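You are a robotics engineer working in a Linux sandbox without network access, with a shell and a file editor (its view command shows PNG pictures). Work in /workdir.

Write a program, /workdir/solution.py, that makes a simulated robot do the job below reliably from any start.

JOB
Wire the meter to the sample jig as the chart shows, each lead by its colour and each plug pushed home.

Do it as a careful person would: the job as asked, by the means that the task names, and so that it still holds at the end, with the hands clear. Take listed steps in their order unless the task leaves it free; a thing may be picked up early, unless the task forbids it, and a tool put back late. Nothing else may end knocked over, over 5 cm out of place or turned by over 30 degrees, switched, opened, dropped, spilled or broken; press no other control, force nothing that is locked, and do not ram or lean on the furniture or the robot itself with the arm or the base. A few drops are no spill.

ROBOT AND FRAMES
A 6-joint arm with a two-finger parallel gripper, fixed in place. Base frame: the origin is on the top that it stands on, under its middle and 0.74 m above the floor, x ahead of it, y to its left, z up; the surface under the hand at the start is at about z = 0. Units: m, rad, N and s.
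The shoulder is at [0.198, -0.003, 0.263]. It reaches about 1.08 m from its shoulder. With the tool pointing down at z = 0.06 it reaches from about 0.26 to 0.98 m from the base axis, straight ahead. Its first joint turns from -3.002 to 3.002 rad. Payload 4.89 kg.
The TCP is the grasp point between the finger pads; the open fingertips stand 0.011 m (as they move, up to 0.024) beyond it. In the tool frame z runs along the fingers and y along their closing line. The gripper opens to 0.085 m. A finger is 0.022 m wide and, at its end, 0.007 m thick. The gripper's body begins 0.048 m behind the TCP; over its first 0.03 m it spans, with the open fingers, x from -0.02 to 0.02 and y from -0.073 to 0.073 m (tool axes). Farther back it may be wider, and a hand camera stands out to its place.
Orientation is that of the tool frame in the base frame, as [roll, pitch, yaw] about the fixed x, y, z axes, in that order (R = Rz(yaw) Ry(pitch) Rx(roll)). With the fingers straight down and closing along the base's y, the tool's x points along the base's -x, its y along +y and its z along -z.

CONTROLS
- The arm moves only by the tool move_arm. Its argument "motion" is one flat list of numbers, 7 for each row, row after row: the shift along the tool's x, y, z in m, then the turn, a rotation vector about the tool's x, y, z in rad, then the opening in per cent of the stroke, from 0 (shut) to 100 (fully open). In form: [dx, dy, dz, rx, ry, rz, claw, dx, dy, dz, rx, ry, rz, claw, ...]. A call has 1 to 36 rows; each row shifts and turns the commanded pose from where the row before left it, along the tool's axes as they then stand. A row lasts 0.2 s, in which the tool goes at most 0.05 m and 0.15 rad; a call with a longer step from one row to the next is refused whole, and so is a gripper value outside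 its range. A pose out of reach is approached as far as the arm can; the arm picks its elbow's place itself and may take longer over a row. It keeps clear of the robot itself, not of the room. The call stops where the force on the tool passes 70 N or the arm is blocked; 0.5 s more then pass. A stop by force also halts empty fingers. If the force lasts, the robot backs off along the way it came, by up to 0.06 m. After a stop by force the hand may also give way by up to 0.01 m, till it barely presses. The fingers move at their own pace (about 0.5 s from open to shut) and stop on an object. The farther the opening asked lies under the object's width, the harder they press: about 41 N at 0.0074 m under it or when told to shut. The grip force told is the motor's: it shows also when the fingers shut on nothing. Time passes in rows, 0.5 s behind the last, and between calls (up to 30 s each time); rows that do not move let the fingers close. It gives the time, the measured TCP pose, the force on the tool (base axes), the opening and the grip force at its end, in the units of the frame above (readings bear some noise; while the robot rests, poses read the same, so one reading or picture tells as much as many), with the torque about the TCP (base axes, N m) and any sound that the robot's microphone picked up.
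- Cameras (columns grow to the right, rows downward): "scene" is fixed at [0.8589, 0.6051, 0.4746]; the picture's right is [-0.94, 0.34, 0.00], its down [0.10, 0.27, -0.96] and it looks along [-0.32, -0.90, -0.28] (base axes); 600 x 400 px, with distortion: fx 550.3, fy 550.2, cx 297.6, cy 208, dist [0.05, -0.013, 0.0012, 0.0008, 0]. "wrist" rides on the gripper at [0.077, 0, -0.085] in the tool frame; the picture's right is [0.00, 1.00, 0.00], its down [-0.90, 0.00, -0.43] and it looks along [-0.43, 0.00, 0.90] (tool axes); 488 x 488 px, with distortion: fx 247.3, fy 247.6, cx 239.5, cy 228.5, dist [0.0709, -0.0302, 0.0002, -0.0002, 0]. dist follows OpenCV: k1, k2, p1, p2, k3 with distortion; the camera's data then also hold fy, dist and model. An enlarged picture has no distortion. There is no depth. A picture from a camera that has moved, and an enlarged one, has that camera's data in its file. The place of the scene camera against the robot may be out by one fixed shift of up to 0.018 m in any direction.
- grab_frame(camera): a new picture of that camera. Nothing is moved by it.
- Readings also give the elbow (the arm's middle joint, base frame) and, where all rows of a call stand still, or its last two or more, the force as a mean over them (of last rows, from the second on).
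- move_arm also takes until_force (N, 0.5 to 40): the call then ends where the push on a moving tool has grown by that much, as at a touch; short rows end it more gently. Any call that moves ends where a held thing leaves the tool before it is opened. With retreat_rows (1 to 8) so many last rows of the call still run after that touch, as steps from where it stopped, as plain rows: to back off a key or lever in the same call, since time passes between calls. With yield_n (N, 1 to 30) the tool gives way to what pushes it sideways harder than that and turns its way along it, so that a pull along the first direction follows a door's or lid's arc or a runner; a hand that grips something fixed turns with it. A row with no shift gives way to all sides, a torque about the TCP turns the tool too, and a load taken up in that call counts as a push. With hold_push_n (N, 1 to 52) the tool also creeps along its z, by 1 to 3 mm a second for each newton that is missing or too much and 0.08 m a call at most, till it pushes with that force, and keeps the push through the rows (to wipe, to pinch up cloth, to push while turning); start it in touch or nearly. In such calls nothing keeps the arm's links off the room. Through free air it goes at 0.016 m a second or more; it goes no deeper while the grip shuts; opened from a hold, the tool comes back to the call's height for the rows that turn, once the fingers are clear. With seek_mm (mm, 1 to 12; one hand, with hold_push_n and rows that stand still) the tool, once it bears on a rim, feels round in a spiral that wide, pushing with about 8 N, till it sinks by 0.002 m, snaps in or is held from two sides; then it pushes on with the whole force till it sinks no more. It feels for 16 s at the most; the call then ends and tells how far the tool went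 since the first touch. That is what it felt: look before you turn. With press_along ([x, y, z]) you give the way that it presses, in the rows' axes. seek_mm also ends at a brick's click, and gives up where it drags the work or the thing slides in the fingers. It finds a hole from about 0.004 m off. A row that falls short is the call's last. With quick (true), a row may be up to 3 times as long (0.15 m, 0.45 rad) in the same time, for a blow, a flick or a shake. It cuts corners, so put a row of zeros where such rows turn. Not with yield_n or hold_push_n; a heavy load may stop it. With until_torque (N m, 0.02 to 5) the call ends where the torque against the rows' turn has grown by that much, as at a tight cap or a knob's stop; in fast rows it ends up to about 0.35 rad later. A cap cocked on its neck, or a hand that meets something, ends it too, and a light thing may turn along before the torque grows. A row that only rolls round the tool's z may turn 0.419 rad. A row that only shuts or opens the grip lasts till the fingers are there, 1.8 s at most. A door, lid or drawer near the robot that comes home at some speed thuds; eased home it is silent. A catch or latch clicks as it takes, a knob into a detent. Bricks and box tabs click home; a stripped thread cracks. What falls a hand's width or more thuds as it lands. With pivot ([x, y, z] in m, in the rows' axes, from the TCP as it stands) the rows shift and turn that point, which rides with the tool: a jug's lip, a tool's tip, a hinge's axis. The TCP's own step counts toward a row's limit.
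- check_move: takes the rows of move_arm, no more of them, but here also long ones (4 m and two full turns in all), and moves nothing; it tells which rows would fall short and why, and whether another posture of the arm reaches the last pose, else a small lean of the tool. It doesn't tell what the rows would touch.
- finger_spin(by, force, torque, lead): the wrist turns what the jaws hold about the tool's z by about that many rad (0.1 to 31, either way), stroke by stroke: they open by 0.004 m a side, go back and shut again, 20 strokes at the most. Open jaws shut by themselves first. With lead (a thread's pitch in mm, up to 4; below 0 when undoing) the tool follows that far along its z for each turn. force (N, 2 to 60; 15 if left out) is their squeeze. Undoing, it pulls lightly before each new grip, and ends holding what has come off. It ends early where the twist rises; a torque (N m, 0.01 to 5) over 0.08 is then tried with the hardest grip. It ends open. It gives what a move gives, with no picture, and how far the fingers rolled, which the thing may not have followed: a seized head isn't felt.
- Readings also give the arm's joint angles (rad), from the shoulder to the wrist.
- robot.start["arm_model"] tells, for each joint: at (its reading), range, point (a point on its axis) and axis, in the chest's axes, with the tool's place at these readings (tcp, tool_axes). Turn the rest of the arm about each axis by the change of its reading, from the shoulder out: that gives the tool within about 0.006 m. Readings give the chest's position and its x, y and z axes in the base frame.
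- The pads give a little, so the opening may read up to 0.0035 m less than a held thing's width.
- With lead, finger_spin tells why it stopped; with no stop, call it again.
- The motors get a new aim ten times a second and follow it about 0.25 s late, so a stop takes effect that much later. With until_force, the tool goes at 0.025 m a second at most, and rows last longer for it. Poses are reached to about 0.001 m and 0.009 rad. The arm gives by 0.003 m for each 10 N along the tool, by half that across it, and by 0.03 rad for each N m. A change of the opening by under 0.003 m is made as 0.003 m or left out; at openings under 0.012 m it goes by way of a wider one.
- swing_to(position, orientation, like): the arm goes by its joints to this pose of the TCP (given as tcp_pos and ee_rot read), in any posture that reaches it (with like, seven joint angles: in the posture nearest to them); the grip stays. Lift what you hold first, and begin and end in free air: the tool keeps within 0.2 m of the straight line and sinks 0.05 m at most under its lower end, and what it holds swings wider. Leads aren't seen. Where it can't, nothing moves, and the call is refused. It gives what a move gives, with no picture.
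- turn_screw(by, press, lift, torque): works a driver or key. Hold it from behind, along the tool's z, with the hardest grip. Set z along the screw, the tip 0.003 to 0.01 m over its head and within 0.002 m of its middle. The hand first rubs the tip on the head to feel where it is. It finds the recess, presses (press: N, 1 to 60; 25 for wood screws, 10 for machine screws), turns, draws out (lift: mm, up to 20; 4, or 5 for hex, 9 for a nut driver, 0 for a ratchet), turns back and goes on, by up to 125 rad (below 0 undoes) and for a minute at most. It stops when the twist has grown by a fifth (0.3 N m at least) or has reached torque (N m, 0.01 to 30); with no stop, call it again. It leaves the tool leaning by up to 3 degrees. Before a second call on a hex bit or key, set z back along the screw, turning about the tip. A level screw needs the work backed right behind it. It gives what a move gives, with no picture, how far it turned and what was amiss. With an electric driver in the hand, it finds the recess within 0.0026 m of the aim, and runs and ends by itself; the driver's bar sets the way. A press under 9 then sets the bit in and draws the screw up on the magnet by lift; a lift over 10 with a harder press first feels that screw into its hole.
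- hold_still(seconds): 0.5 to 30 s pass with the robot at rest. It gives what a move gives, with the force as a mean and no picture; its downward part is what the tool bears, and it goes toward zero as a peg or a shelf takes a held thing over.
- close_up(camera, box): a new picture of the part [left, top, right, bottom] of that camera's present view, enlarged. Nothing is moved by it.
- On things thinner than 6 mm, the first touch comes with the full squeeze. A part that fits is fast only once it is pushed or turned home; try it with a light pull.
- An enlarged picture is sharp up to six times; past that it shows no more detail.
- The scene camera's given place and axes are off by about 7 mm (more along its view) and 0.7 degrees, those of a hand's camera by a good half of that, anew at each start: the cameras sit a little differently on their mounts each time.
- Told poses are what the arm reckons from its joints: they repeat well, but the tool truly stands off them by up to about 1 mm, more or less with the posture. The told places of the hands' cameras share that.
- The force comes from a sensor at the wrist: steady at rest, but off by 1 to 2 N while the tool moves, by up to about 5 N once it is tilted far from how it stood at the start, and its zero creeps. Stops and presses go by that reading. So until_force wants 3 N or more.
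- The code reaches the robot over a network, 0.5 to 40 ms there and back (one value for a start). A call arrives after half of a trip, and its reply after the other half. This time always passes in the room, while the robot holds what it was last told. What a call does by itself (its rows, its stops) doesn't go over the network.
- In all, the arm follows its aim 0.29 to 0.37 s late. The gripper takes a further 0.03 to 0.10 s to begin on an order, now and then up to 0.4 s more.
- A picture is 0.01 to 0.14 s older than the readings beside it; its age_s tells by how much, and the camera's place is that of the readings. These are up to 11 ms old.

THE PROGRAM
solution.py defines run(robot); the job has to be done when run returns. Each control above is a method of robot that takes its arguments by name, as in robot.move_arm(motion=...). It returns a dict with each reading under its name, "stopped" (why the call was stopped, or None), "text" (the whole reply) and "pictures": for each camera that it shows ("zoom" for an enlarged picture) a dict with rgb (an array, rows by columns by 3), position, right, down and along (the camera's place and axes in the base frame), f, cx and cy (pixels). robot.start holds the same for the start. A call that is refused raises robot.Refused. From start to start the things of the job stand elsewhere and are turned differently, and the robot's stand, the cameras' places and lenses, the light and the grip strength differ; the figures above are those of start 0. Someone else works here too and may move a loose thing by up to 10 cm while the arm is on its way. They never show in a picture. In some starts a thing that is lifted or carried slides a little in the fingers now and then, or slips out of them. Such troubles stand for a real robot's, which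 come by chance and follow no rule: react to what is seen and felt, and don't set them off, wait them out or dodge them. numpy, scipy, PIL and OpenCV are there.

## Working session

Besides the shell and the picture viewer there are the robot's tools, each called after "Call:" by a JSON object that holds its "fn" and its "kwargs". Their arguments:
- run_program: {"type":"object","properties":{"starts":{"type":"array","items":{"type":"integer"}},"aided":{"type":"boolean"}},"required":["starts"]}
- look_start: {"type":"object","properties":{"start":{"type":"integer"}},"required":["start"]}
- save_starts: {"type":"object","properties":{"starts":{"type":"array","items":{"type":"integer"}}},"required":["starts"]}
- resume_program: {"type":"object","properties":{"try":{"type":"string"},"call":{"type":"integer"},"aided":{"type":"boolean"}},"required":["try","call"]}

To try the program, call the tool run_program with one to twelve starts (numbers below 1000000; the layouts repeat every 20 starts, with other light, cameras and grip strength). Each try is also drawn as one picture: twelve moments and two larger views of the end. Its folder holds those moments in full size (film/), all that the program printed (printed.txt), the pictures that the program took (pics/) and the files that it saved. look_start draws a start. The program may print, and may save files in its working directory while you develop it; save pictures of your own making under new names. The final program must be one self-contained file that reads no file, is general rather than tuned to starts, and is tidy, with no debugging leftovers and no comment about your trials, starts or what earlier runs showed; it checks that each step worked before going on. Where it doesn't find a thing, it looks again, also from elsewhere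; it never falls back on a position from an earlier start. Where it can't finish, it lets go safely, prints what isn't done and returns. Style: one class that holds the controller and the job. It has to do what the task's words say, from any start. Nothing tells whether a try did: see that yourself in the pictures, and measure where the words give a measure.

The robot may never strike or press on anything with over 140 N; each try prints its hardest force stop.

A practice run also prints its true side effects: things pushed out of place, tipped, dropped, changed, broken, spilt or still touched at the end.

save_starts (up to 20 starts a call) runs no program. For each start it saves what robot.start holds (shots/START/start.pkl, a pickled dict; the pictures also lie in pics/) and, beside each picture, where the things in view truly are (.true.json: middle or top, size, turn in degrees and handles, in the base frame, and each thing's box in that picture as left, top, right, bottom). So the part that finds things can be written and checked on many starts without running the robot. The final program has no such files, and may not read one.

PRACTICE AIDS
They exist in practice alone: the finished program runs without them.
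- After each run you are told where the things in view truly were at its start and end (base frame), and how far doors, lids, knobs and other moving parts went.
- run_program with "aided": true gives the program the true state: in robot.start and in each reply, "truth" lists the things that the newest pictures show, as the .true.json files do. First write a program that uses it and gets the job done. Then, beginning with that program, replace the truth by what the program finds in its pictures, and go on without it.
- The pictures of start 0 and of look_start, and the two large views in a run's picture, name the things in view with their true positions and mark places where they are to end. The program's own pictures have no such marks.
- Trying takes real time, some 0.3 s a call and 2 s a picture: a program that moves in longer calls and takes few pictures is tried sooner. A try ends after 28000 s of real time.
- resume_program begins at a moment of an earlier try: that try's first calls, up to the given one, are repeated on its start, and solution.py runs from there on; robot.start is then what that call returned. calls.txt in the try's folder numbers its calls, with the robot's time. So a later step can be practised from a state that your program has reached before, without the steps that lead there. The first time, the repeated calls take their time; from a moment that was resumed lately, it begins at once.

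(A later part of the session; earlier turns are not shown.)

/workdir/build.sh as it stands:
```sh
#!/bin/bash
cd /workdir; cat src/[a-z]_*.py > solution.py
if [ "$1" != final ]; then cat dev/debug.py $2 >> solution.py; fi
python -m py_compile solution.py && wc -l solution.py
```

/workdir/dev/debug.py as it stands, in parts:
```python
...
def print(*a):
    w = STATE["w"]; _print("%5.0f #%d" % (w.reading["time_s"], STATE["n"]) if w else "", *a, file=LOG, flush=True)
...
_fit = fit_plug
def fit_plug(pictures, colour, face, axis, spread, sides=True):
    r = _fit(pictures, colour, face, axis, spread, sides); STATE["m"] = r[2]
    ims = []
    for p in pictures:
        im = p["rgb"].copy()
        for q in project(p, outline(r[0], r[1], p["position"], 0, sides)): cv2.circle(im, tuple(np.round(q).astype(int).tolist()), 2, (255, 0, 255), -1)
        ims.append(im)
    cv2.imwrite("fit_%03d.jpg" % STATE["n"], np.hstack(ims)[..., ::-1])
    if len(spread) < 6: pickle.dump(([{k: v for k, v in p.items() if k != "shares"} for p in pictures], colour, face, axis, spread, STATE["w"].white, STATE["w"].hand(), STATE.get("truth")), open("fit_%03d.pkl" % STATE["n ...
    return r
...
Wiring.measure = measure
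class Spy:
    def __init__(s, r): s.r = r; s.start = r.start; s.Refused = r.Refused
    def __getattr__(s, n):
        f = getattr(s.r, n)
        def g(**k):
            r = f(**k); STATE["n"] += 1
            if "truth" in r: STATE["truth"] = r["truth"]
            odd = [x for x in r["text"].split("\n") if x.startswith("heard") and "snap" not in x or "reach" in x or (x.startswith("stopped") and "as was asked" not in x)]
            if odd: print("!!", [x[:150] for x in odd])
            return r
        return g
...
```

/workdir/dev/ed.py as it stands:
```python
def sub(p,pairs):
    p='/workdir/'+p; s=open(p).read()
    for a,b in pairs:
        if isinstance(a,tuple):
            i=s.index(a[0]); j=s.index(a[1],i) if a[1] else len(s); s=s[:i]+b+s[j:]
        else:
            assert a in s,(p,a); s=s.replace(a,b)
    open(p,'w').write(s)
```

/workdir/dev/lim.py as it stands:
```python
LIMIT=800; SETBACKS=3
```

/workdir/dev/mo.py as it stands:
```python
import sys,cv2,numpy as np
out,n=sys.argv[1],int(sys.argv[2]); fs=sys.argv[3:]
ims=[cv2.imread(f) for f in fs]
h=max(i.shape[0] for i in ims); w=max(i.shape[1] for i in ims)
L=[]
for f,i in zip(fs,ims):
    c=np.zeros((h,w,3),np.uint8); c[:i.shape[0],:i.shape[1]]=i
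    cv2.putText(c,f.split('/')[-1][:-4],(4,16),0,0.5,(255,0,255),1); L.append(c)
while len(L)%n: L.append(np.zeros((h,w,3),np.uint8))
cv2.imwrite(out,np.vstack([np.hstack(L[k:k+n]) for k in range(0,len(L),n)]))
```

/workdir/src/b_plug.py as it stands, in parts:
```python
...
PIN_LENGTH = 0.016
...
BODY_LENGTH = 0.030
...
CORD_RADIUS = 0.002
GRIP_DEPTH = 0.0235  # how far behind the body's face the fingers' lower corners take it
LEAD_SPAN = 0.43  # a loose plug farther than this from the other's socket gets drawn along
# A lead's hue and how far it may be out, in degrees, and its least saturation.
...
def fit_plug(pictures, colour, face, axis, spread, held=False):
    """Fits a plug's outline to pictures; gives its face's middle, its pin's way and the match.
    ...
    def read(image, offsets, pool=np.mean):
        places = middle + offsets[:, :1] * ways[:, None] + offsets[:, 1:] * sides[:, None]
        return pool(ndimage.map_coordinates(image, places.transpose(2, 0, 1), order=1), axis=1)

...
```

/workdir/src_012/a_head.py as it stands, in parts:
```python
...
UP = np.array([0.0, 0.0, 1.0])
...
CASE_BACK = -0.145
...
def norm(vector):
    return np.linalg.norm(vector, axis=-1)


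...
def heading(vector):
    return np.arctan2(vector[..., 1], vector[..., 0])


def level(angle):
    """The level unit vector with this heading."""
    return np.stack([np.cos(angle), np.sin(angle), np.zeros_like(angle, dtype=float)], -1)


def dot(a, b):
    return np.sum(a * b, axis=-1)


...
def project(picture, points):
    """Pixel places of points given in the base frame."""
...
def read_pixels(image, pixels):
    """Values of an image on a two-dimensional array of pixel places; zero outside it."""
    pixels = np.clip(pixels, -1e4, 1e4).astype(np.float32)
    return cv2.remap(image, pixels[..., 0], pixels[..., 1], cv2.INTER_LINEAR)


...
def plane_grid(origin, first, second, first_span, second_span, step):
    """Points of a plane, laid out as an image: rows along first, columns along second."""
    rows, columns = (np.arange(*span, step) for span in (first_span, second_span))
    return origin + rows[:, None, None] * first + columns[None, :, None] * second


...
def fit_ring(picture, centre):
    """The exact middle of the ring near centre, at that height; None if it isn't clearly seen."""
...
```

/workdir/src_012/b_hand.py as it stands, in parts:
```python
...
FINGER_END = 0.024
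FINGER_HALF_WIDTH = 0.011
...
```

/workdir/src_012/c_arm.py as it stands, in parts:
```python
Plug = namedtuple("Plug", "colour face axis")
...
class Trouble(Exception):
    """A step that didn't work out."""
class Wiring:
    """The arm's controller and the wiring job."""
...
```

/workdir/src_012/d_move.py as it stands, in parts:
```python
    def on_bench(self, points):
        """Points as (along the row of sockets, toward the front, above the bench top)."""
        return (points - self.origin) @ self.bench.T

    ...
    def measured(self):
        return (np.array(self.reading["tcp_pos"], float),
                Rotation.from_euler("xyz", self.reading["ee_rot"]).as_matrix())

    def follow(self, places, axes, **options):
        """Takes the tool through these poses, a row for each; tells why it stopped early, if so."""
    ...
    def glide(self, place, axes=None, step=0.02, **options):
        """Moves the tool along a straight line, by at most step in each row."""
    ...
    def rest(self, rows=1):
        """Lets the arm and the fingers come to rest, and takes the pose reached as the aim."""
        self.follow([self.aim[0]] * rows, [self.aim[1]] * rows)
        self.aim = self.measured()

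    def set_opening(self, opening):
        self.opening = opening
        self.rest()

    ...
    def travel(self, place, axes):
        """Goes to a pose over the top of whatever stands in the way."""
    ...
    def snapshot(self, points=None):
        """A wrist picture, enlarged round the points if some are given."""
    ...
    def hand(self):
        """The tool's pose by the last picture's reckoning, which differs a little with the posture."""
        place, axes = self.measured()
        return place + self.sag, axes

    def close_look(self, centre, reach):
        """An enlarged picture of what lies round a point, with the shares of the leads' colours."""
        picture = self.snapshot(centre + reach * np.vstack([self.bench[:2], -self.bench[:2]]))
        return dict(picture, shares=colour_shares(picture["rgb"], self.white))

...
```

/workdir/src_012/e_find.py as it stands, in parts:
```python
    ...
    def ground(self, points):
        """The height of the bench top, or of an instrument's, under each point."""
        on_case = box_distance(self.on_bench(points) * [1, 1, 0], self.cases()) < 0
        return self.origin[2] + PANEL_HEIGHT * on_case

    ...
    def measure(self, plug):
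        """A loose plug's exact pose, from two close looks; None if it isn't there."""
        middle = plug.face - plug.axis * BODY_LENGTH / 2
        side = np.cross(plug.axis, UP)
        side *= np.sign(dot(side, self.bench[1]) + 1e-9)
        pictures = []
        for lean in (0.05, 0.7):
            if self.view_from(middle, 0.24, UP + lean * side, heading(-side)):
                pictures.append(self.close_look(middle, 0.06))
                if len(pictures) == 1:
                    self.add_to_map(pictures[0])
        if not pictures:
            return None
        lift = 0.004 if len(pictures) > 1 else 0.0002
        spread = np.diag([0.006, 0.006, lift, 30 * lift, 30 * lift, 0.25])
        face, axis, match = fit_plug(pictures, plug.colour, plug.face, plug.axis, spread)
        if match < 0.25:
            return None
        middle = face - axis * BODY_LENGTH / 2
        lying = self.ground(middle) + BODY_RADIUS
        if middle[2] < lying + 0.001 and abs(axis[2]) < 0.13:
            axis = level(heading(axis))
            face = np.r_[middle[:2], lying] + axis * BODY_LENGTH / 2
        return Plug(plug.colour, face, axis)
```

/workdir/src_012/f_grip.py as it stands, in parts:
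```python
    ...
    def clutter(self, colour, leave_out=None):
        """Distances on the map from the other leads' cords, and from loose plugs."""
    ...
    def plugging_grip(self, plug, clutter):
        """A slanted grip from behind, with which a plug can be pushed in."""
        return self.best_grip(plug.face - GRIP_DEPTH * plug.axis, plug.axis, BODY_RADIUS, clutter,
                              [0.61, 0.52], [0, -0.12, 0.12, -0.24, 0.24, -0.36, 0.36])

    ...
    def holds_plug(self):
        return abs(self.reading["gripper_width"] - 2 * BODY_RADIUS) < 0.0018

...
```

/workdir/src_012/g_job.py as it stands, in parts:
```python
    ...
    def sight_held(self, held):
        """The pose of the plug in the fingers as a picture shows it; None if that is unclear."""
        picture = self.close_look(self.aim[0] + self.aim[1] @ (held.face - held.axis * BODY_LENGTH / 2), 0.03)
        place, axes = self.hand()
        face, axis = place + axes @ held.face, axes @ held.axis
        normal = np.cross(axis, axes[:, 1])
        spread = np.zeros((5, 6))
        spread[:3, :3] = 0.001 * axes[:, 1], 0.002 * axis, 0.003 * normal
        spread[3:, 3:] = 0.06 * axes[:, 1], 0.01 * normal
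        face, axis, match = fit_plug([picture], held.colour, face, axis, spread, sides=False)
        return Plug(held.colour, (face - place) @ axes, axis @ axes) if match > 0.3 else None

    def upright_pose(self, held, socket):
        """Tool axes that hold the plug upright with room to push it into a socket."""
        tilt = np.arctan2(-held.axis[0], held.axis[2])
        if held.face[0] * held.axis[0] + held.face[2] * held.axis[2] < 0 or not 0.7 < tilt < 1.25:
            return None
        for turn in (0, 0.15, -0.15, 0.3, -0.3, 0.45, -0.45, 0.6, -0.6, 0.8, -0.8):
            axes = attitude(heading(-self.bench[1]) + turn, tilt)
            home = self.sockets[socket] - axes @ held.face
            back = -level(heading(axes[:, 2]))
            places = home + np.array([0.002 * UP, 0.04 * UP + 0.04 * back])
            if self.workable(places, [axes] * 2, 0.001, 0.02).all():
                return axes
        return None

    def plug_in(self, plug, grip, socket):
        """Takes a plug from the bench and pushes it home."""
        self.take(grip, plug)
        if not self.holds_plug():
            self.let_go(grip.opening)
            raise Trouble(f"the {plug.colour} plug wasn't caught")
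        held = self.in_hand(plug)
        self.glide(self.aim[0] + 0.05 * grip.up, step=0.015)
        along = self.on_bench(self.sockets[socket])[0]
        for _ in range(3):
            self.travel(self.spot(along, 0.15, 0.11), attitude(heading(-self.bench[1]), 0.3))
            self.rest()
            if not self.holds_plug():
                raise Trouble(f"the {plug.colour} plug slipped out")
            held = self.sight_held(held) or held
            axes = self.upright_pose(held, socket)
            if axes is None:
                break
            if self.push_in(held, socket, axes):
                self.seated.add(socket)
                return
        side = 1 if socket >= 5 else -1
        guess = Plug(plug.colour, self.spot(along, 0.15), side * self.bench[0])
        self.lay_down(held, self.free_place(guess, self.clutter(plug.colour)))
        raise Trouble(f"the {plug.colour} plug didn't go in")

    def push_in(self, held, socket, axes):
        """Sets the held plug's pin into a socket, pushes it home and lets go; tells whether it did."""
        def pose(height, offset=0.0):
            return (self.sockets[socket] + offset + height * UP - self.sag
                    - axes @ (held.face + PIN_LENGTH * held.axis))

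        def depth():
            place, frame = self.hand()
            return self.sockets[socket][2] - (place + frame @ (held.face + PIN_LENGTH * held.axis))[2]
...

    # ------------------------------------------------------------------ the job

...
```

View /workdir/o.png

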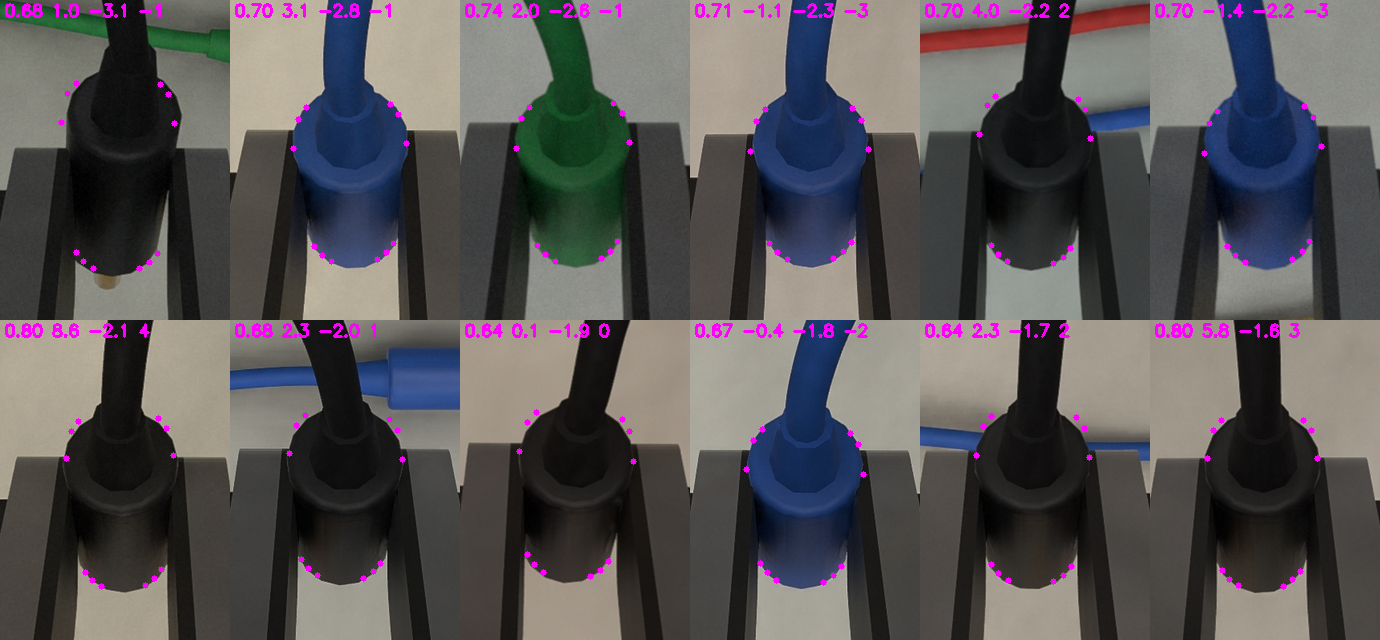

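```bash
cd /workdir && cat > dev/res.py <<'E'

def resumed(robot, name):
    d = pickle.loads(zlib.decompress(open("/workdir/runs/" + name + ".z", "rb").read()))
    w = Wiring.__new__(Wiring); w.__dict__.update(d); w.robot = Spy(robot); w.reading = robot.start; w.aim = w.measured()
    w.maps = {k: v.astype("f") / 255 for k, v in w.maps.items()}; w.plugs = {c: [Plug(*p) for p in P] for c, P in w.plugs.items()}; w.seen = d["seen"] and Plug(*d["seen"])
    w.cells = plane_grid(w.origin, w.bench[1], w.bench[0], (CASE_BACK, w.table_edge + 0.025), (-0.58, 0.58), 0.001); w.cells[..., 2] = w.ground(w.cells) + 2 * CORD_RADIUS; w.cell_places = w.on_bench(w.cells)
    w.seen_from = np.full(w.cells.shape[:2], 0.5); STATE["w"] = w
    return w
def scene(w, point, r=0.04):
    p = w.robot.grab_frame(camera="scene")["pictures"]["scene"]; c = project(p, point); h = max(r * p["f"] / norm(point - p["position"]), 34)
    z = w.robot.close_up(camera="scene", box=[float(x) for x in np.r_[c - [1.5 * h, h], c + [1.5 * h, h]]])["pictures"]["zoom"]
    cv2.imwrite("scene_%03d.jpg" % STATE["n"], z["rgb"][..., ::-1])
def tplugs(colour):
    return [np.round(np.array(t["centre"]) * 1000, 1) for t in STATE.get("truth", []) if t["name"] == colour + " plug"]
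def run(robot):
    try: experiment(robot)
    except Enough: print("ENOUGH")
    except Exception: print(traceback.format_exc()); _print(traceback.format_exc()[-600:])
E
cat > dev/x1.py <<'E'
def experiment(robot):
    w = resumed(robot, "012_start5/state_114"); w.opening = 0.0
    w.snapshot(); axes = w.aim[1]; S = w.sockets[0]
    corner = axes @ [-FINGER_HALF_WIDTH, 0, FINGER_END]
    def rep(n): _print(n, np.round(w.on_bench(w.hand()[0] + w.hand()[1] @ [-FINGER_HALF_WIDTH, 0, FINGER_END]) - w.on_bench(S), 4), w.reading["wrist_force"], w.reading["gripper_width"], tplugs("red"), [l[:140] for l in w.reading["text"].split("\n") if l.startswith(("heard", "stopped"))])
    scene(w, S + 0.02 * UP); w.close_look(S + 0.02 * UP, 0.03); rep("start")
    down = [float(x) for x in -UP @ axes]
    for f in (10, 30, 40, 50, 10):
        w.follow([w.aim[0]] * 6, [w.aim[1]] * 6, hold_push_n=f, press_along=down); w.aim = w.measured()
        scene(w, S + 0.02 * UP); rep(f)
    _print(w.reading["text"])
E
sed -i 's/def fit_plug(pictures, colour, face, axis, spread, sides=True):/def fit_plug(pictures, colour, face, axis, spread, held=False):/; s/_fit(pictures, colour, face, axis, spread, sides)/_fit(pictures, colour, face, axis, spread, held)/; s/p\["position"\], 0, sides)/p["position"], 0, not held)/' dev/debug.py
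sed -i 's/spread, sides=False)/spread, held=True)/' src/g_job.py
./build.sh dev "dev/lim.py dev/res.py dev/x1.py"
```

```text
1293 solution.py
```

Call:
{"fn": "resume_program", "kwargs": {"try": "012_start5", "call": 136, "aided": true}}

```text
start 5: the program ran to its end; ended at 212 s after 19 calls; force stops 0; side effects: rt red lead a is still touched; picture: runs/013_start5/film.png
truly, at the start (base frame, m): red lead middle [0.517, -0.543, 0.003]; red plug middle [0.524, -0.811, 0.007], turned -1.0 degrees; red plug middle [0.51, -0.275, 0.007], turned -169.0 degrees; yellow lead middle [0.554, -0.509, 0.003]; yellow plug middle [0.555, -0.777, 0.006], turned 0.0 degrees; yellow plug middle [0.553, -0.241, 0.006], turned -179.0 degrees; blue lead middle [0.536, -0.415, 0.003]; blue plug middle [0.583, -0.675, 0.006], turned 25.0 degrees; blue plug middle [0.528, -0.148, 0.007], turned -179.0 degrees; black lead middle [0.489, -0.423, 0.003]; black plug middle [0.486, -0.691, 0.007], turned -173.0 degrees; black plug middle [0.492, -0.155, 0.007], turned -177.0 degrees; green lead middle [0.456, -0.512, 0.003]; green plug middle [0.427, -0.778, 0.007], turned 168.0 degrees; green plug middle [0.473, -0.244, 0.007], turned -19.0 degrees; wiring chart middle [0.066, -0.542, 0.133], turned 92.0 degrees
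truly, at the end (base frame, m): red lead middle [0.431, -0.504, 0.056]; red plug middle [0.38, -0.69, 0.062], turned -175.0 degrees; red plug middle [0.521, -0.267, 0.007], turned -13.0 degrees; yellow lead middle [0.554, -0.509, 0.003]; yellow plug middle [0.555, -0.777, 0.006], turned 0.0 degrees; yellow plug middle [0.553, -0.241, 0.007], turned -179.0 degrees; blue lead middle [0.536, -0.415, 0.003]; blue plug middle [0.583, -0.675, 0.006], turned 25.0 degrees; blue plug middle [0.528, -0.148, 0.007], turned -179.0 degrees; black lead middle [0.327, -0.378, 0.143]; black plug middle [0.38, -0.555, 0.062], turned 179.0 degrees; black plug middle [0.38, -0.21, 0.062], turned -55.0 degrees; green lead middle [0.455, -0.512, 0.003]; green plug middle [0.427, -0.778, 0.007], turned 170.0 degrees; green plug middle [0.473, -0.244, 0.007], turned -172.0 degrees; wiring chart middle [0.066, -0.542, 0.133], turned 92.0 degrees
start [-0.0004  0.0015  0.0346] [4.9, 1.1, 1.6] 0.0069 [array([ 380., -691.,   65.]), array([ 521., -267.,    7.])] ["stopped in row 12: the force on the tool changed by as much as was asked; the commanded pose now lies on the row's line, as far along as the"]
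10 [-0.      0.0012  0.0346] [4.4, 2.7, 10.6] 0.0069 [array([ 379., -690.,   65.]), array([ 521., -267.,    7.])] []
30 [-0.0006  0.0018  0.0313] [3.3, 6.6, 29.5] 0.0063 [array([ 380., -691.,   62.]), array([ 521., -267.,    7.])] ['heard: snap']
40 [-0.0006  0.0023  0.031 ] [4.3, 9.8, 39.6] 0.0069 [array([ 380., -691.,   62.]), array([ 521., -267.,    7.])] []
50 [-0.0005  0.0025  0.031 ] [2.3, 13.6, 51.2] 0.0069 [array([ 380., -691.,   62.]), array([ 521., -267.,    7.])] []
10 [-0.0001  0.0018  0.0313] [8.0, 2.7, 10.1] 0.0069 [array([ 380., -690.,   62.]), array([ 521., -267.,    7.])] []
time_s: 212.4
tcp_pos: [0.3943, -0.6887, 0.1029]
ee_rot: [3.14, -0.958, -2.988]
wrist_force: [8.0, 2.7, 10.1]
mean force: [7.03, 4.13, 17.77]
moment: [0.13, 0.11, -0.17]
gripper_width: 0.0069
finger_force: 26.5
joint angles: [-1.052, 1.136, 0.0, 0.841, 1.508, 2.44, -0.984]
elbow: [0.257, -0.3309, 0.4421]
joints allow a turn about the tool's z of: [4.014, -2.094]
chest position: [0.0002, -0.0001, 0.2629]
chest axes: [[1.0, 0.0, 0.0001], [0.0, 1.0, -0.0002], [-0.0001, 0.0002, 1.0]]
```

```bash
cd /workdir && python - <<'E'
exec(open('dev/ed.py').read())
sub('src/g_job.py',[
(('        spread = np.zeros((5, 6))','    def upright_pose'),'''        spread = np.zeros((5, 6))
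        spread[:3, :3] = 0.001 * axes[:, 1], 0.002 * axis, 0.004 * normal
        spread[3:, 3:] = 0.12 * axes[:, 1], 0.04 * normal
        face, axis, match = fit_plug([picture], held.colour, face, axis, spread, held=True)
        return Plug(held.colour, (face - place) @ axes, axis @ axes) if match > 0.4 else None

'''),
(('            if self.push_in(held, socket, axes):','        side = 1 if'),'''            if self.enter(held, socket, axes):
                if self.press_home(socket, axes):
                    self.seated.add(socket)
                    return self.withdraw()
                self.pull_out(socket, axes)
'''),
(('    def push_in','    # ------------------------------------------------------------------ the job'),'''    def pin_tip(self, held):
        place, axes = self.hand()
        return place + axes @ (held.face + PIN_LENGTH * held.axis)

    def move_pin(self, held, point, step=0.008, **options):
        """Moves the tip of the held plug's pin straight to a point."""
        return self.glide(point - self.sag - self.aim[1] @ (held.face + PIN_LENGTH * held.axis),
                          step=step, **options)

    def inspect_socket(self, socket):
        """A socket's middle as seen between the fingers, and the way to push a cord off it, if any."""
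        middle = self.sockets[socket]
        picture = self.snapshot(middle + 0.04 * np.vstack([self.bench[:2], -self.bench[:2]]))
        seen = fit_ring(picture, middle)
        if seen is not None and norm(seen - middle) < 0.003:
            middle = seen
        spokes = level(np.arange(60) * np.pi / 30)
        marks = np.linspace(0.005, 0.0077 if seen is None else 0.0083, 5)[:, None, None] * spokes
        paleness = (read_pixels(picture["rgb"], project(picture, middle + marks)) / self.white).min(axis=2)
        blot = marks[paleness < 0.55 * np.percentile(paleness, 85)]
        if len(blot) < 6:
            return middle, None
        way = np.r_[np.linalg.eigh(np.cov(blot[:, :2].T))[1][:, 0], 0]
        return middle, way * np.sign(dot(way, blot.mean(axis=0) - 0.004 * self.bench[1]))

    def sweep(self, held, middle, way, reach):
        """Pushes cords off a socket with the held plug's pin, which ends low over the panel."""
        along, front, _ = self.bench @ way * reach
        end = middle + np.clip(along, -0.022, 0.022) * self.bench[0] + front * self.bench[1]
        start = middle - 0.015 * way
        self.move_pin(held, np.r_[start[:2], self.pin_tip(held)[2]])
        self.move_pin(held, start + 0.01 * UP)
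        self.move_pin(held, start - 0.003 * UP, step=0.001, until_force=3)
        height = np.clip(self.pin_tip(held)[2] - middle[2], -0.002, 0.003) + 0.0013
        self.move_pin(held, start + height * UP)
        self.move_pin(held, end + height * UP, step=0.004, until_force=4)
        self.move_pin(held, middle + (height + 0.003) * UP)

    def enter(self, held, socket, axes):
        """Sets the held plug's pin into a socket that is clear of cords; tells whether it went in."""
        self.travel(self.sockets[socket] + LOOK_HEIGHT * UP - axes @ (held.face + PIN_LENGTH * held.axis), axes)
        for reach in (0.025, 0.04, 0.03):
            self.move_pin(held, self.sockets[socket] + LOOK_HEIGHT * UP)
            self.rest()
            if not self.holds_plug():
                raise Trouble(f"the {held.colour} plug slipped out")
            middle, way = self.inspect_socket(socket)
            if way is None:
                break
            self.sweep(held, middle, way, reach)
        if held.colour != "black":
            held = self.sight_held(held) or held
        self.heard = ""
        self.move_pin(held, np.r_[middle[:2], self.pin_tip(held)[2]])
        self.move_pin(held, middle + 0.005 * UP)
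        self.move_pin(held, middle - 0.02 * UP, step=0.0015, until_force=10)
        self.depth = middle[2] - self.pin_tip(held)[2]
        print("enter", round(self.depth * 1000, 1), np.round(1000 * (middle - self.sockets[socket]), 1), "snap" in self.heard)
        if self.depth < 0.005:
            self.move_pin(held, middle + LOOK_HEIGHT * UP)
        return self.depth >= 0.005

    def finger_corner(self):
        place, axes = self.hand()
        return place + axes @ [-FINGER_HALF_WIDTH, 0, FINGER_END]

    def move_corner(self, point, step=0.008, **options):
        """Moves the slanted fingers' lower corner straight to a point."""
        return self.glide(point - self.sag - self.aim[1] @ [-FINGER_HALF_WIDTH, 0, FINGER_END],
                          step=step, **options)

    def press_home(self, socket, axes):
        """Presses on the shoulder of a plug that stands in its socket; tells whether it is home."""
        shoulder = self.sockets[socket] + SHOULDER_HEIGHT * UP
        self.set_opening(0.019)
        self.move_corner(shoulder + (PIN_LENGTH - self.depth + 0.004) * UP)
        self.set_opening(0.0)
        for force in (32, 48):
            self.follow([self.aim[0]] * 6, [axes] * 6, hold_push_n=force,
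                        press_along=[float(x) for x in -UP @ axes])
            self.aim = self.measured()[0], axes
            standing = self.finger_corner()[2] - shoulder[2]
            print("press", force, self.reading["gripper_width"], round(standing * 1000, 1), self.reading["wrist_force"], "snap" in self.heard)
            if "snap" in self.heard and standing < 0.0016:
                return True
        return False

    def withdraw(self):
        """Lets go of a seated plug and backs away from it."""
        self.glide(self.aim[0] + 0.002 * UP)
        self.set_opening(0.021)
        self.glide(self.aim[0] + 0.02 * UP - 0.04 * level(heading(self.aim[1][:, 2])), step=0.012)

    def pull_out(self, socket, axes):
        """Draws a plug that won't go home out of its socket again."""
        top = self.finger_corner()
        self.move_corner(top + 0.002 * UP)
        self.set_opening(0.019)
        self.move_corner(np.r_[self.sockets[socket][:2], top[2] - (BODY_LENGTH - GRIP_DEPTH)])
        self.set_opening(0.0)
        for k in range(6):
            self.glide(self.aim[0] + 0.003 * UP, step=0.001)
            print("pull", self.reading["gripper_width"], self.reading["wrist_force"], self.finger_corner()[2] - top[2])
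            if not self.holds_plug():
                break

''')])
sub('src/b_plug.py',[('LEAD_SPAN','SHOULDER_HEIGHT = 0.031  # of a plug that is home, above the panel\nLOOK_HEIGHT = 0.05  # a pin this high over a socket leaves its ring in view\nLEAD_SPAN')])
sub('src/e_find.py',[('match < 0.25','match < 0.3')])
s=open('dev/debug.py').read()
s=s.replace('class Spy:','''_inspect = Wiring.inspect_socket
def inspect_socket(w, socket):
    snap = w.snapshot; got = []
    w.snapshot = lambda p=None: got.append(snap(p)) or got[-1]
    r = _inspect(w, socket); del w.snapshot
    im = got[0]["rgb"].copy()
    if r[1] is not None: cv2.arrowedLine(im, *[tuple(project(got[0], r[0] + d * r[1]).round().astype(int).tolist()) for d in (0, 0.02)], (255, 0, 255), 2)
    cv2.imwrite("ring_%03d.jpg" % STATE["n"], im[..., ::-1])
    print("ring", socket, None if r[1] is None else np.round(w.bench @ r[1], 1)[:2])
    return r
Wiring.inspect_socket = inspect_socket
class Spy:''')
open('dev/debug.py','w').write(s)
E
cat > dev/x1.py <<'E'
def experiment(robot):
    t = robot.start["time_s"]; z = robot.start["tcp_pos"]
    name, socket = min([(525, "012_start17/state_378", 4), (640, "012_start4/state_447", 4), (665, "012_start2/state_468", 7)], key=lambda c: abs(c[0] - t))[1:]
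    w = resumed(robot, name); print(name, t)
    inspect = w.inspect_socket; first = [1]
    def old_enter(held, socket, axes):
        del w.enter
        S = w.sockets[socket]; back = -level(heading(axes[:, 2]))
        w.travel(S + 0.025 * UP + 0.04 * back - axes @ (held.face + PIN_LENGTH * held.axis), axes)
        w.move_pin(held, S + 0.008 * UP + 0.025 * back); w.move_pin(held, S + 0.006 * UP); w.rest()
        held = w.sight_held(held) or held; w.heard = ""
        w.move_pin(held, S + 0.003 * UP); w.move_pin(held, S - 0.02 * UP, step=0.0015, until_force=10)
        w.depth = S[2] - w.pin_tip(held)[2]; print("old enter", w.depth)
        return True
    w.enter = old_enter
    try: w.plug_in(w.seen, w.plugging_grip(w.seen, w.clutter("green", w.seen)), socket)
    finally: w.snapshot(); print(tplugs("green"))
E
./build.sh dev "dev/lim.py dev/res.py dev/x1.py"; grep -h -E "#378 measure" runs/012_start17/log.txt; grep -h -E "#447 measure" runs/012_start4/log.txt; grep -h -E "#468 measure" runs/012_start2/log.txt
```

```text
1373 solution.py
  517 #378 measure green([-183  103    6] h-156 p0) m0.84
  632 #447 measure green([-374  155    6] h-140 p0) m0.83
  663 #468 measure green([344  59   6] h0 p0) m0.83
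```

Call:
{"fn": "resume_program", "kwargs": {"try": "012_start17", "call": 378, "aided": true}}

```text
start 17: the program ran to its end; ended at 555 s after 26 calls; force stops 0; side effects: none; picture: runs/014_start17/film.png
truly, at the start (base frame, m): red lead middle [0.607, -0.478, 0.003]; red plug middle [0.615, -0.746, 0.007], turned -7.0 degrees; red plug middle [0.599, -0.21, 0.007], turned -114.0 degrees; yellow lead middle [0.553, -0.276, 0.003]; yellow plug middle [0.549, -0.544, 0.006], turned -1.0 degrees; yellow plug middle [0.555, -0.008, 0.006], turned 180.0 degrees; blue lead middle [0.518, -0.462, 0.003]; blue plug middle [0.504, -0.729, 0.006], turned -3.0 degrees; blue plug middle [0.531, -0.194, 0.006], turned 178.0 degrees; black lead middle [0.454, -0.427, 0.003]; black plug middle [0.412, -0.692, 0.006], turned -18.0 degrees; black plug middle [0.489, -0.162, 0.006], turned 171.0 degrees; green lead middle [0.48, -0.33, 0.003]; green plug middle [0.446, -0.596, 0.007], turned -180.0 degrees; green plug middle [0.515, -0.064, 0.007], turned -154.0 degrees; wiring chart middle [0.024, -0.435, 0.133], turned 86.0 degrees
truly, at the end (base frame, m): red lead middle [0.398, -0.424, 0.076]; red plug middle [0.38, -0.59, 0.062], turned -180.0 degrees; red plug middle [0.38, -0.29, 0.062], turned -63.0 degrees; yellow lead middle [0.399, -0.394, 0.063]; yellow plug middle [0.38, -0.545, 0.062], turned 175.0 degrees; yellow plug middle [0.38, -0.245, 0.062], turned 11.0 degrees; blue lead middle [0.341, -0.347, 0.095]; blue plug middle [0.38, -0.5, 0.062], turned -178.0 degrees; blue plug middle [0.38, -0.155, 0.062], turned 133.0 degrees; black lead middle [0.38, -0.316, 0.091]; black plug middle [0.38, -0.455, 0.062], turned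 180.0 degrees; black plug middle [0.38, -0.11, 0.062], turned -90.0 degrees; green lead middle [0.437, -0.266, 0.062]; green plug middle [0.38, -0.41, 0.062], turned -179.0 degrees; green plug middle [0.546, -0.06, 0.007], turned -7.0 degrees; wiring chart middle [0.024, -0.435, 0.133], turned 86.0 degrees
```

Call:
{"fn": "resume_program", "kwargs": {"try": "012_start2", "call": 468, "aided": true}}

```text
start 2: the program ran to its end; ended at 702 s after 26 calls; force stops 0; side effects: none; picture: runs/015_start2/film.png
truly, at the start (base frame, m): red lead middle [0.574, -0.362, 0.003]; red plug middle [0.613, -0.612, 0.006], turned 166.0 degrees; red plug middle [0.522, -0.109, 0.006], turned -1.0 degrees; yellow lead middle [0.567, -0.462, 0.004]; yellow plug middle [0.568, -0.727, 0.006], turned -180.0 degrees; yellow plug middle [0.572, -0.199, 0.006], turned 12.0 degrees; blue lead middle [0.624, -0.506, 0.002]; blue plug middle [0.587, -0.761, 0.006], turned -173.0 degrees; blue plug middle [0.612, -0.272, 0.006], turned 41.0 degrees; black lead middle [0.464, -0.549, 0.003]; black plug middle [0.434, -0.815, 0.007], turned -24.0 degrees; black plug middle [0.494, -0.283, 0.007], turned 178.0 degrees; green lead middle [0.442, -0.401, 0.003]; green plug middle [0.479, -0.664, 0.007], turned -164.0 degrees; green plug middle [0.428, -0.134, 0.006], turned 2.0 degrees; wiring chart middle [0.084, -0.481, 0.133], turned 83.0 degrees
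truly, at the end (base frame, m): red lead middle [0.398, -0.523, 0.063]; red plug middle [0.38, -0.39, 0.062], turned 2.0 degrees; yellow lead middle [0.406, -0.502, 0.057]; yellow plug middle [0.38, -0.345, 0.062], turned -8.0 degrees; blue lead middle [0.391, -0.462, 0.082]; blue plug middle [0.38, -0.255, 0.062], turned -99.0 degrees; black lead middle [0.394, -0.412, 0.086]; black plug middle [0.38, -0.21, 0.062], turned -46.0 degrees; green lead middle [0.388, -0.364, 0.095]; green plug middle [0.38, -0.3, 0.062], turned -90.0 degrees; wiring chart middle [0.084, -0.481, 0.133], turned 83.0 degrees
```

```bash
cd /workdir; for d in runs/014* runs/015*; do cat $d/log.txt | cut -c1-150; done
```

```text
  517 #0 012_start17/state_378 517.0
  517 #0 > plug_in (green([-183  103    6] h-156 p0), grip(c0.00 [-157  114   27] o19.5), 4)
  528 #6 take 0.0128 
  528 #6 in_hand held(green f=[-11.3  -0.   32.5] tilt=55.3) 
  534 #10 sight_held held(green f=[-10.6   0.7  33.7] tilt=52.7) m0.73
  540 #15 sight_held held(green f=[-10.7   0.7  33.3] tilt=53.7) m0.74
  544 #17 old enter 0.009784245291310889
  549 #21 press 32 0.0061 6.3 [-1.3, -1.4, 27.9] True
  551 #22 press 48 0.0067 -0.5 [0.0, 2.0, 44.8] True
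  555 #26 [array([ 380., -410.,   62.]), array([546., -60.,   7.])]
  663 #0 012_start2/state_468 663.3
  663 #0 > plug_in (green([344  59   6] h0 p0), grip(c0.09 [318  59  27] o19.5), 7)
  674 #6 take 0.0128 
  674 #6 in_hand held(green f=[-11.7  -0.   31.8] tilt=60.6) 
  680 #10 sight_held held(green f=[-10.8   0.7  33.3] tilt=59.0) m0.74
  686 #15 sight_held held(green f=[-10.8   0.8  33. ] tilt=59.4) m0.71
  691 #17 old enter 0.010949847044956433
  696 #21 press 32 0.0068 2.4 [-4.6, 1.6, 27.1] True
  698 #22 press 48 0.0077 -1.1 [-11.3, 2.3, 49.8] True
  702 #26 [array([ 380., -510.,   62.]), array([ 380., -300.,   62.])]
```

```bash
cd /workdir; ls runs/014_start17 runs/014_start17/pics runs/015_start2/pics | tr '\n' ' '; python dev/mo.py o.png 2 runs/014_start17/fit_015.jpg $(ls runs/014_start17/pics/*wrist.png | tail -1) runs/015_start2/fit_015.jpg $(ls runs/015_start2/pics/*wrist.png | tail -1)
```

```text
runs/014_start17: calls.txt film film.png fit_010.jpg fit_010.pkl fit_015.jpg fit_015.pkl log.txt pics printed.txt solution.py  runs/014_start17/pics: 422_zoom.json 422_zoom.png 425_zoom.json 425_zoom.png 432_zoom.json 432_zoom.png 438_zoom.json 438_zoom.png 449_wrist.json 449_wrist.png  runs/015_start2/pics: 518_zoom.json 518_zoom.png 521_zoom.json 521_zoom.png 528_zoom.json 528_zoom.png 533_zoom.json 533_zoom.png 545_wrist.json 545_wrist.png 
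```

View /workdir/o.png

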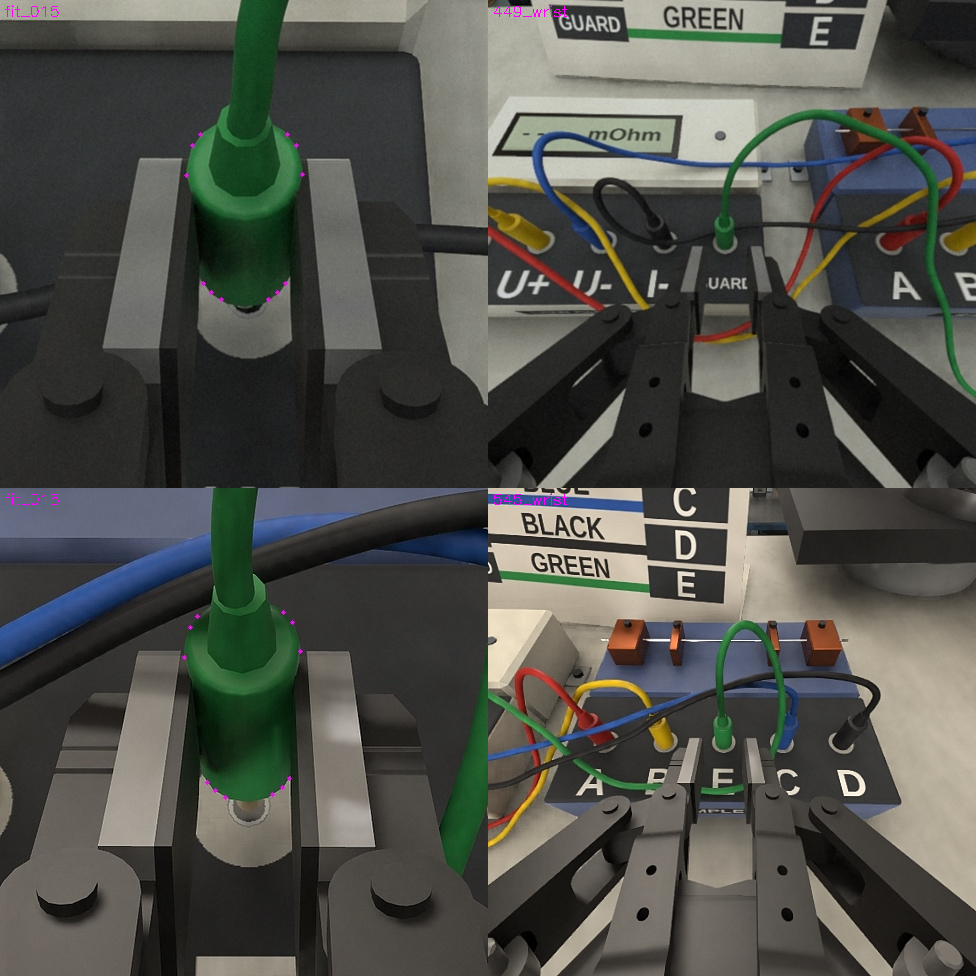

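```bash
cd /workdir && python - <<'E'
exec(open('dev/ed.py').read())
sub('src/g_job.py',[
(('    def press_home','    def withdraw'),'''    def bear_down(self, force, rows):
        """Pushes straight down with a steady force."""
        axes = self.aim[1]
        self.follow([self.aim[0]] * rows, [axes] * rows, hold_push_n=force,
                    press_along=[float(x) for x in -UP @ axes])
        self.aim = self.measured()[0], axes

    def press_home(self, socket, axes):
        """Presses on the shoulder of a plug that stands in its socket; tells whether it is home."""
        shoulder = self.sockets[socket] + SHOULDER_HEIGHT * UP
        self.set_opening(0.019)
        corner, ahead = self.finger_corner(), level(heading(axes[:, 2]))
        corner += ahead * dot(shoulder - corner, ahead)
        self.move_corner(np.r_[corner[:2], shoulder[2] + PIN_LENGTH - self.depth + 0.004])
        self.set_opening(0.0092)
        self.bear_down(5, 3)
        print("touch", self.reading["gripper_width"], round((self.finger_corner()[2] - shoulder[2]) * 1000, 1), self.reading["wrist_force"])
        self.set_opening(0.0)
        for force in (32, 48):
            self.bear_down(force, 6)
            standing = self.finger_corner()[2] - shoulder[2]
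            print("press", force, self.reading["gripper_width"], round(standing * 1000, 1), self.reading["wrist_force"], "snap" in self.heard)
            if "snap" in self.heard and standing < 0.0016:
                return True
        return False

''')])
E
cat > dev/x1.py <<'E'
def experiment(robot):
    w = resumed(robot, "012_start2/state_468"); w.opening = 0.0; socket = 7
    S = w.sockets[socket]; w.close_look(S + 0.02 * UP, 0.04); axes = w.aim[1]; print(tplugs("green"))
    w.depth = 0.012; w.heard = ""
    w.glide(w.aim[0] + 0.002 * UP)
    ok = w.press_home(socket, axes); w.close_look(S + 0.02 * UP, 0.04); scene(w, S + 0.02 * UP); print(ok, tplugs("green"))
    w.pull_out(socket, axes); w.close_look(S + 0.02 * UP, 0.04); scene(w, S + 0.02 * UP); print(tplugs("green"))
    if w.holds_plug():
        w.glide(w.aim[0] + 0.02 * UP, step=0.004)
        held = Plug("green", np.array([-0.0108, 0.0007, 0.0333]), np.array([-np.sin(1.04), 0, np.cos(1.04)]))
        held = w.sight_held(held) or held
        if w.enter(held, socket, axes): print(w.press_home(socket, axes)); w.withdraw()
    w.snapshot(); print(tplugs("green"))
E
./build.sh dev "dev/lim.py dev/res.py dev/x1.py"
```

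```text
1379 solution.py
```

Call:
{"fn": "resume_program", "kwargs": {"try": "012_start2", "call": 490, "aided": true}}

```text
start 2: the program ran to its end; ended at 761 s after 61 calls; force stops 0; side effects: rt green lead b is still touched; rt blue lead is still touched; rt black lead is still touched; picture: runs/016_start2/film.png
truly, at the start (base frame, m): red lead middle [0.574, -0.362, 0.003]; red plug middle [0.613, -0.612, 0.006], turned 166.0 degrees; red plug middle [0.522, -0.109, 0.006], turned -1.0 degrees; yellow lead middle [0.567, -0.462, 0.004]; yellow plug middle [0.568, -0.727, 0.006], turned -180.0 degrees; yellow plug middle [0.572, -0.199, 0.006], turned 12.0 degrees; blue lead middle [0.624, -0.506, 0.002]; blue plug middle [0.587, -0.761, 0.006], turned -173.0 degrees; blue plug middle [0.612, -0.272, 0.006], turned 41.0 degrees; black lead middle [0.464, -0.549, 0.003]; black plug middle [0.434, -0.815, 0.007], turned -24.0 degrees; black plug middle [0.494, -0.283, 0.007], turned 178.0 degrees; green lead middle [0.442, -0.401, 0.003]; green plug middle [0.479, -0.664, 0.007], turned -164.0 degrees; green plug middle [0.428, -0.134, 0.006], turned 2.0 degrees; wiring chart middle [0.084, -0.481, 0.133], turned 83.0 degrees
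truly, at the end (base frame, m): red lead middle [0.396, -0.522, 0.065]; red plug middle [0.38, -0.39, 0.062], turned 3.0 degrees; yellow lead middle [0.407, -0.503, 0.057]; yellow plug middle [0.38, -0.345, 0.062], turned -8.0 degrees; blue lead middle [0.383, -0.452, 0.105]; blue plug middle [0.38, -0.255, 0.062], turned -99.0 degrees; black lead middle [0.389, -0.407, 0.103]; black plug middle [0.38, -0.21, 0.062], turned -46.0 degrees; green lead middle [0.379, -0.355, 0.128]; green plug middle [0.381, -0.301, 0.122], turned -89.0 degrees; wiring chart middle [0.084, -0.481, 0.133], turned 83.0 degrees
```

```bash
cd /workdir; d=$(ls -d runs/0* | tail -1); cat $d/log.txt | cut -c1-170; ls $d $d/pics | tr '\n' ' '
```

```text
  699 #1 [array([ 381., -300.,   66.])]
  705 #6 touch 0.0099 4.2 [-0.9, 0.2, -1.6]
  708 #8 press 32 0.0073 1.3 [-0.7, 0.6, 30.2] False
  710 #9 press 48 0.0073 0.3 [-2.7, 2.2, 48.0] False
  710 #12 False [array([ 381., -300.,   64.])]
  716 #17 pull 0.0128 [-0.1, 0.0, -8.4] -0.016933234674103292
  717 #18 pull 0.0128 [0.2, 0.0, -6.1] -0.013333234674103286
  719 #19 pull 0.0128 [0.3, 0.0, -7.3] -0.010633234674103292
  720 #20 pull 0.0128 [-1.3, 0.8, -1.6] -0.007087620931660141
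  722 #21 pull 0.0128 [-0.3, 0.7, -1.9] -0.004387620931660133
  723 #22 pull 0.0128 [-0.8, 0.4, -1.8] -0.0012876209316601411
  723 #25 [array([ 381., -300.,   81.])]
  725 #27 sight_held held(green f=[-15.    0.6  21. ] tilt=57.1) m0.51
  728 #31 ring 7 [-0.  1.]
  738 #40 ring 7 [-0. -1.]
  748 #49 ring 7 [ 0. -1.]
  756 #56 sight_held held(green f=[-15.8   0.9  22. ] tilt=54.1) m0.63
  759 #59 enter -0.2 [0. 0. 0.] False
  761 #61 [array([ 381., -301.,  122.])]
runs/016_start2: calls.txt film film.png fit_027.jpg fit_027.pkl fit_056.jpg fit_056.pkl log.txt pics printed.txt ring_031.jpg ring_040.jpg ring_049.jpg scene_012.jpg scene_025.jpg solution.py  runs/016_start2/pics: 544_zoom.json 544_zoom.png 553_zoom.json 553_zoom.png 554_scene.json 554_scene.png 555_zoom.json 555_zoom.png 566_zoom.json 566_zoom.png 567_scene.json 567_scene.png 568_zoom.json 568_zoom.png 570_zoom.json 570_zoom.png 574_zoom.json 574_zoom.png 583_zoom.json 583_zoom.png 592_zoom.json 592_zoom.png 599_zoom.json 599_zoom.png 604_wrist.json 604_wrist.png 
```

```bash
cd /workdir && d=runs/016_start2; python dev/mo.py o.png 3 $d/pics/553_zoom.png $d/scene_012.jpg $d/fit_027.jpg $d/ring_031.jpg $d/ring_040.jpg $d/ring_049.jpg; python -c "
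import cv2; i=cv2.imread('o.png'); cv2.imwrite('o.png',cv2.resize(i,None,fx=0.8,fy=0.8,interpolation=cv2.INTER_AREA))"
```

```text
(no output)
```

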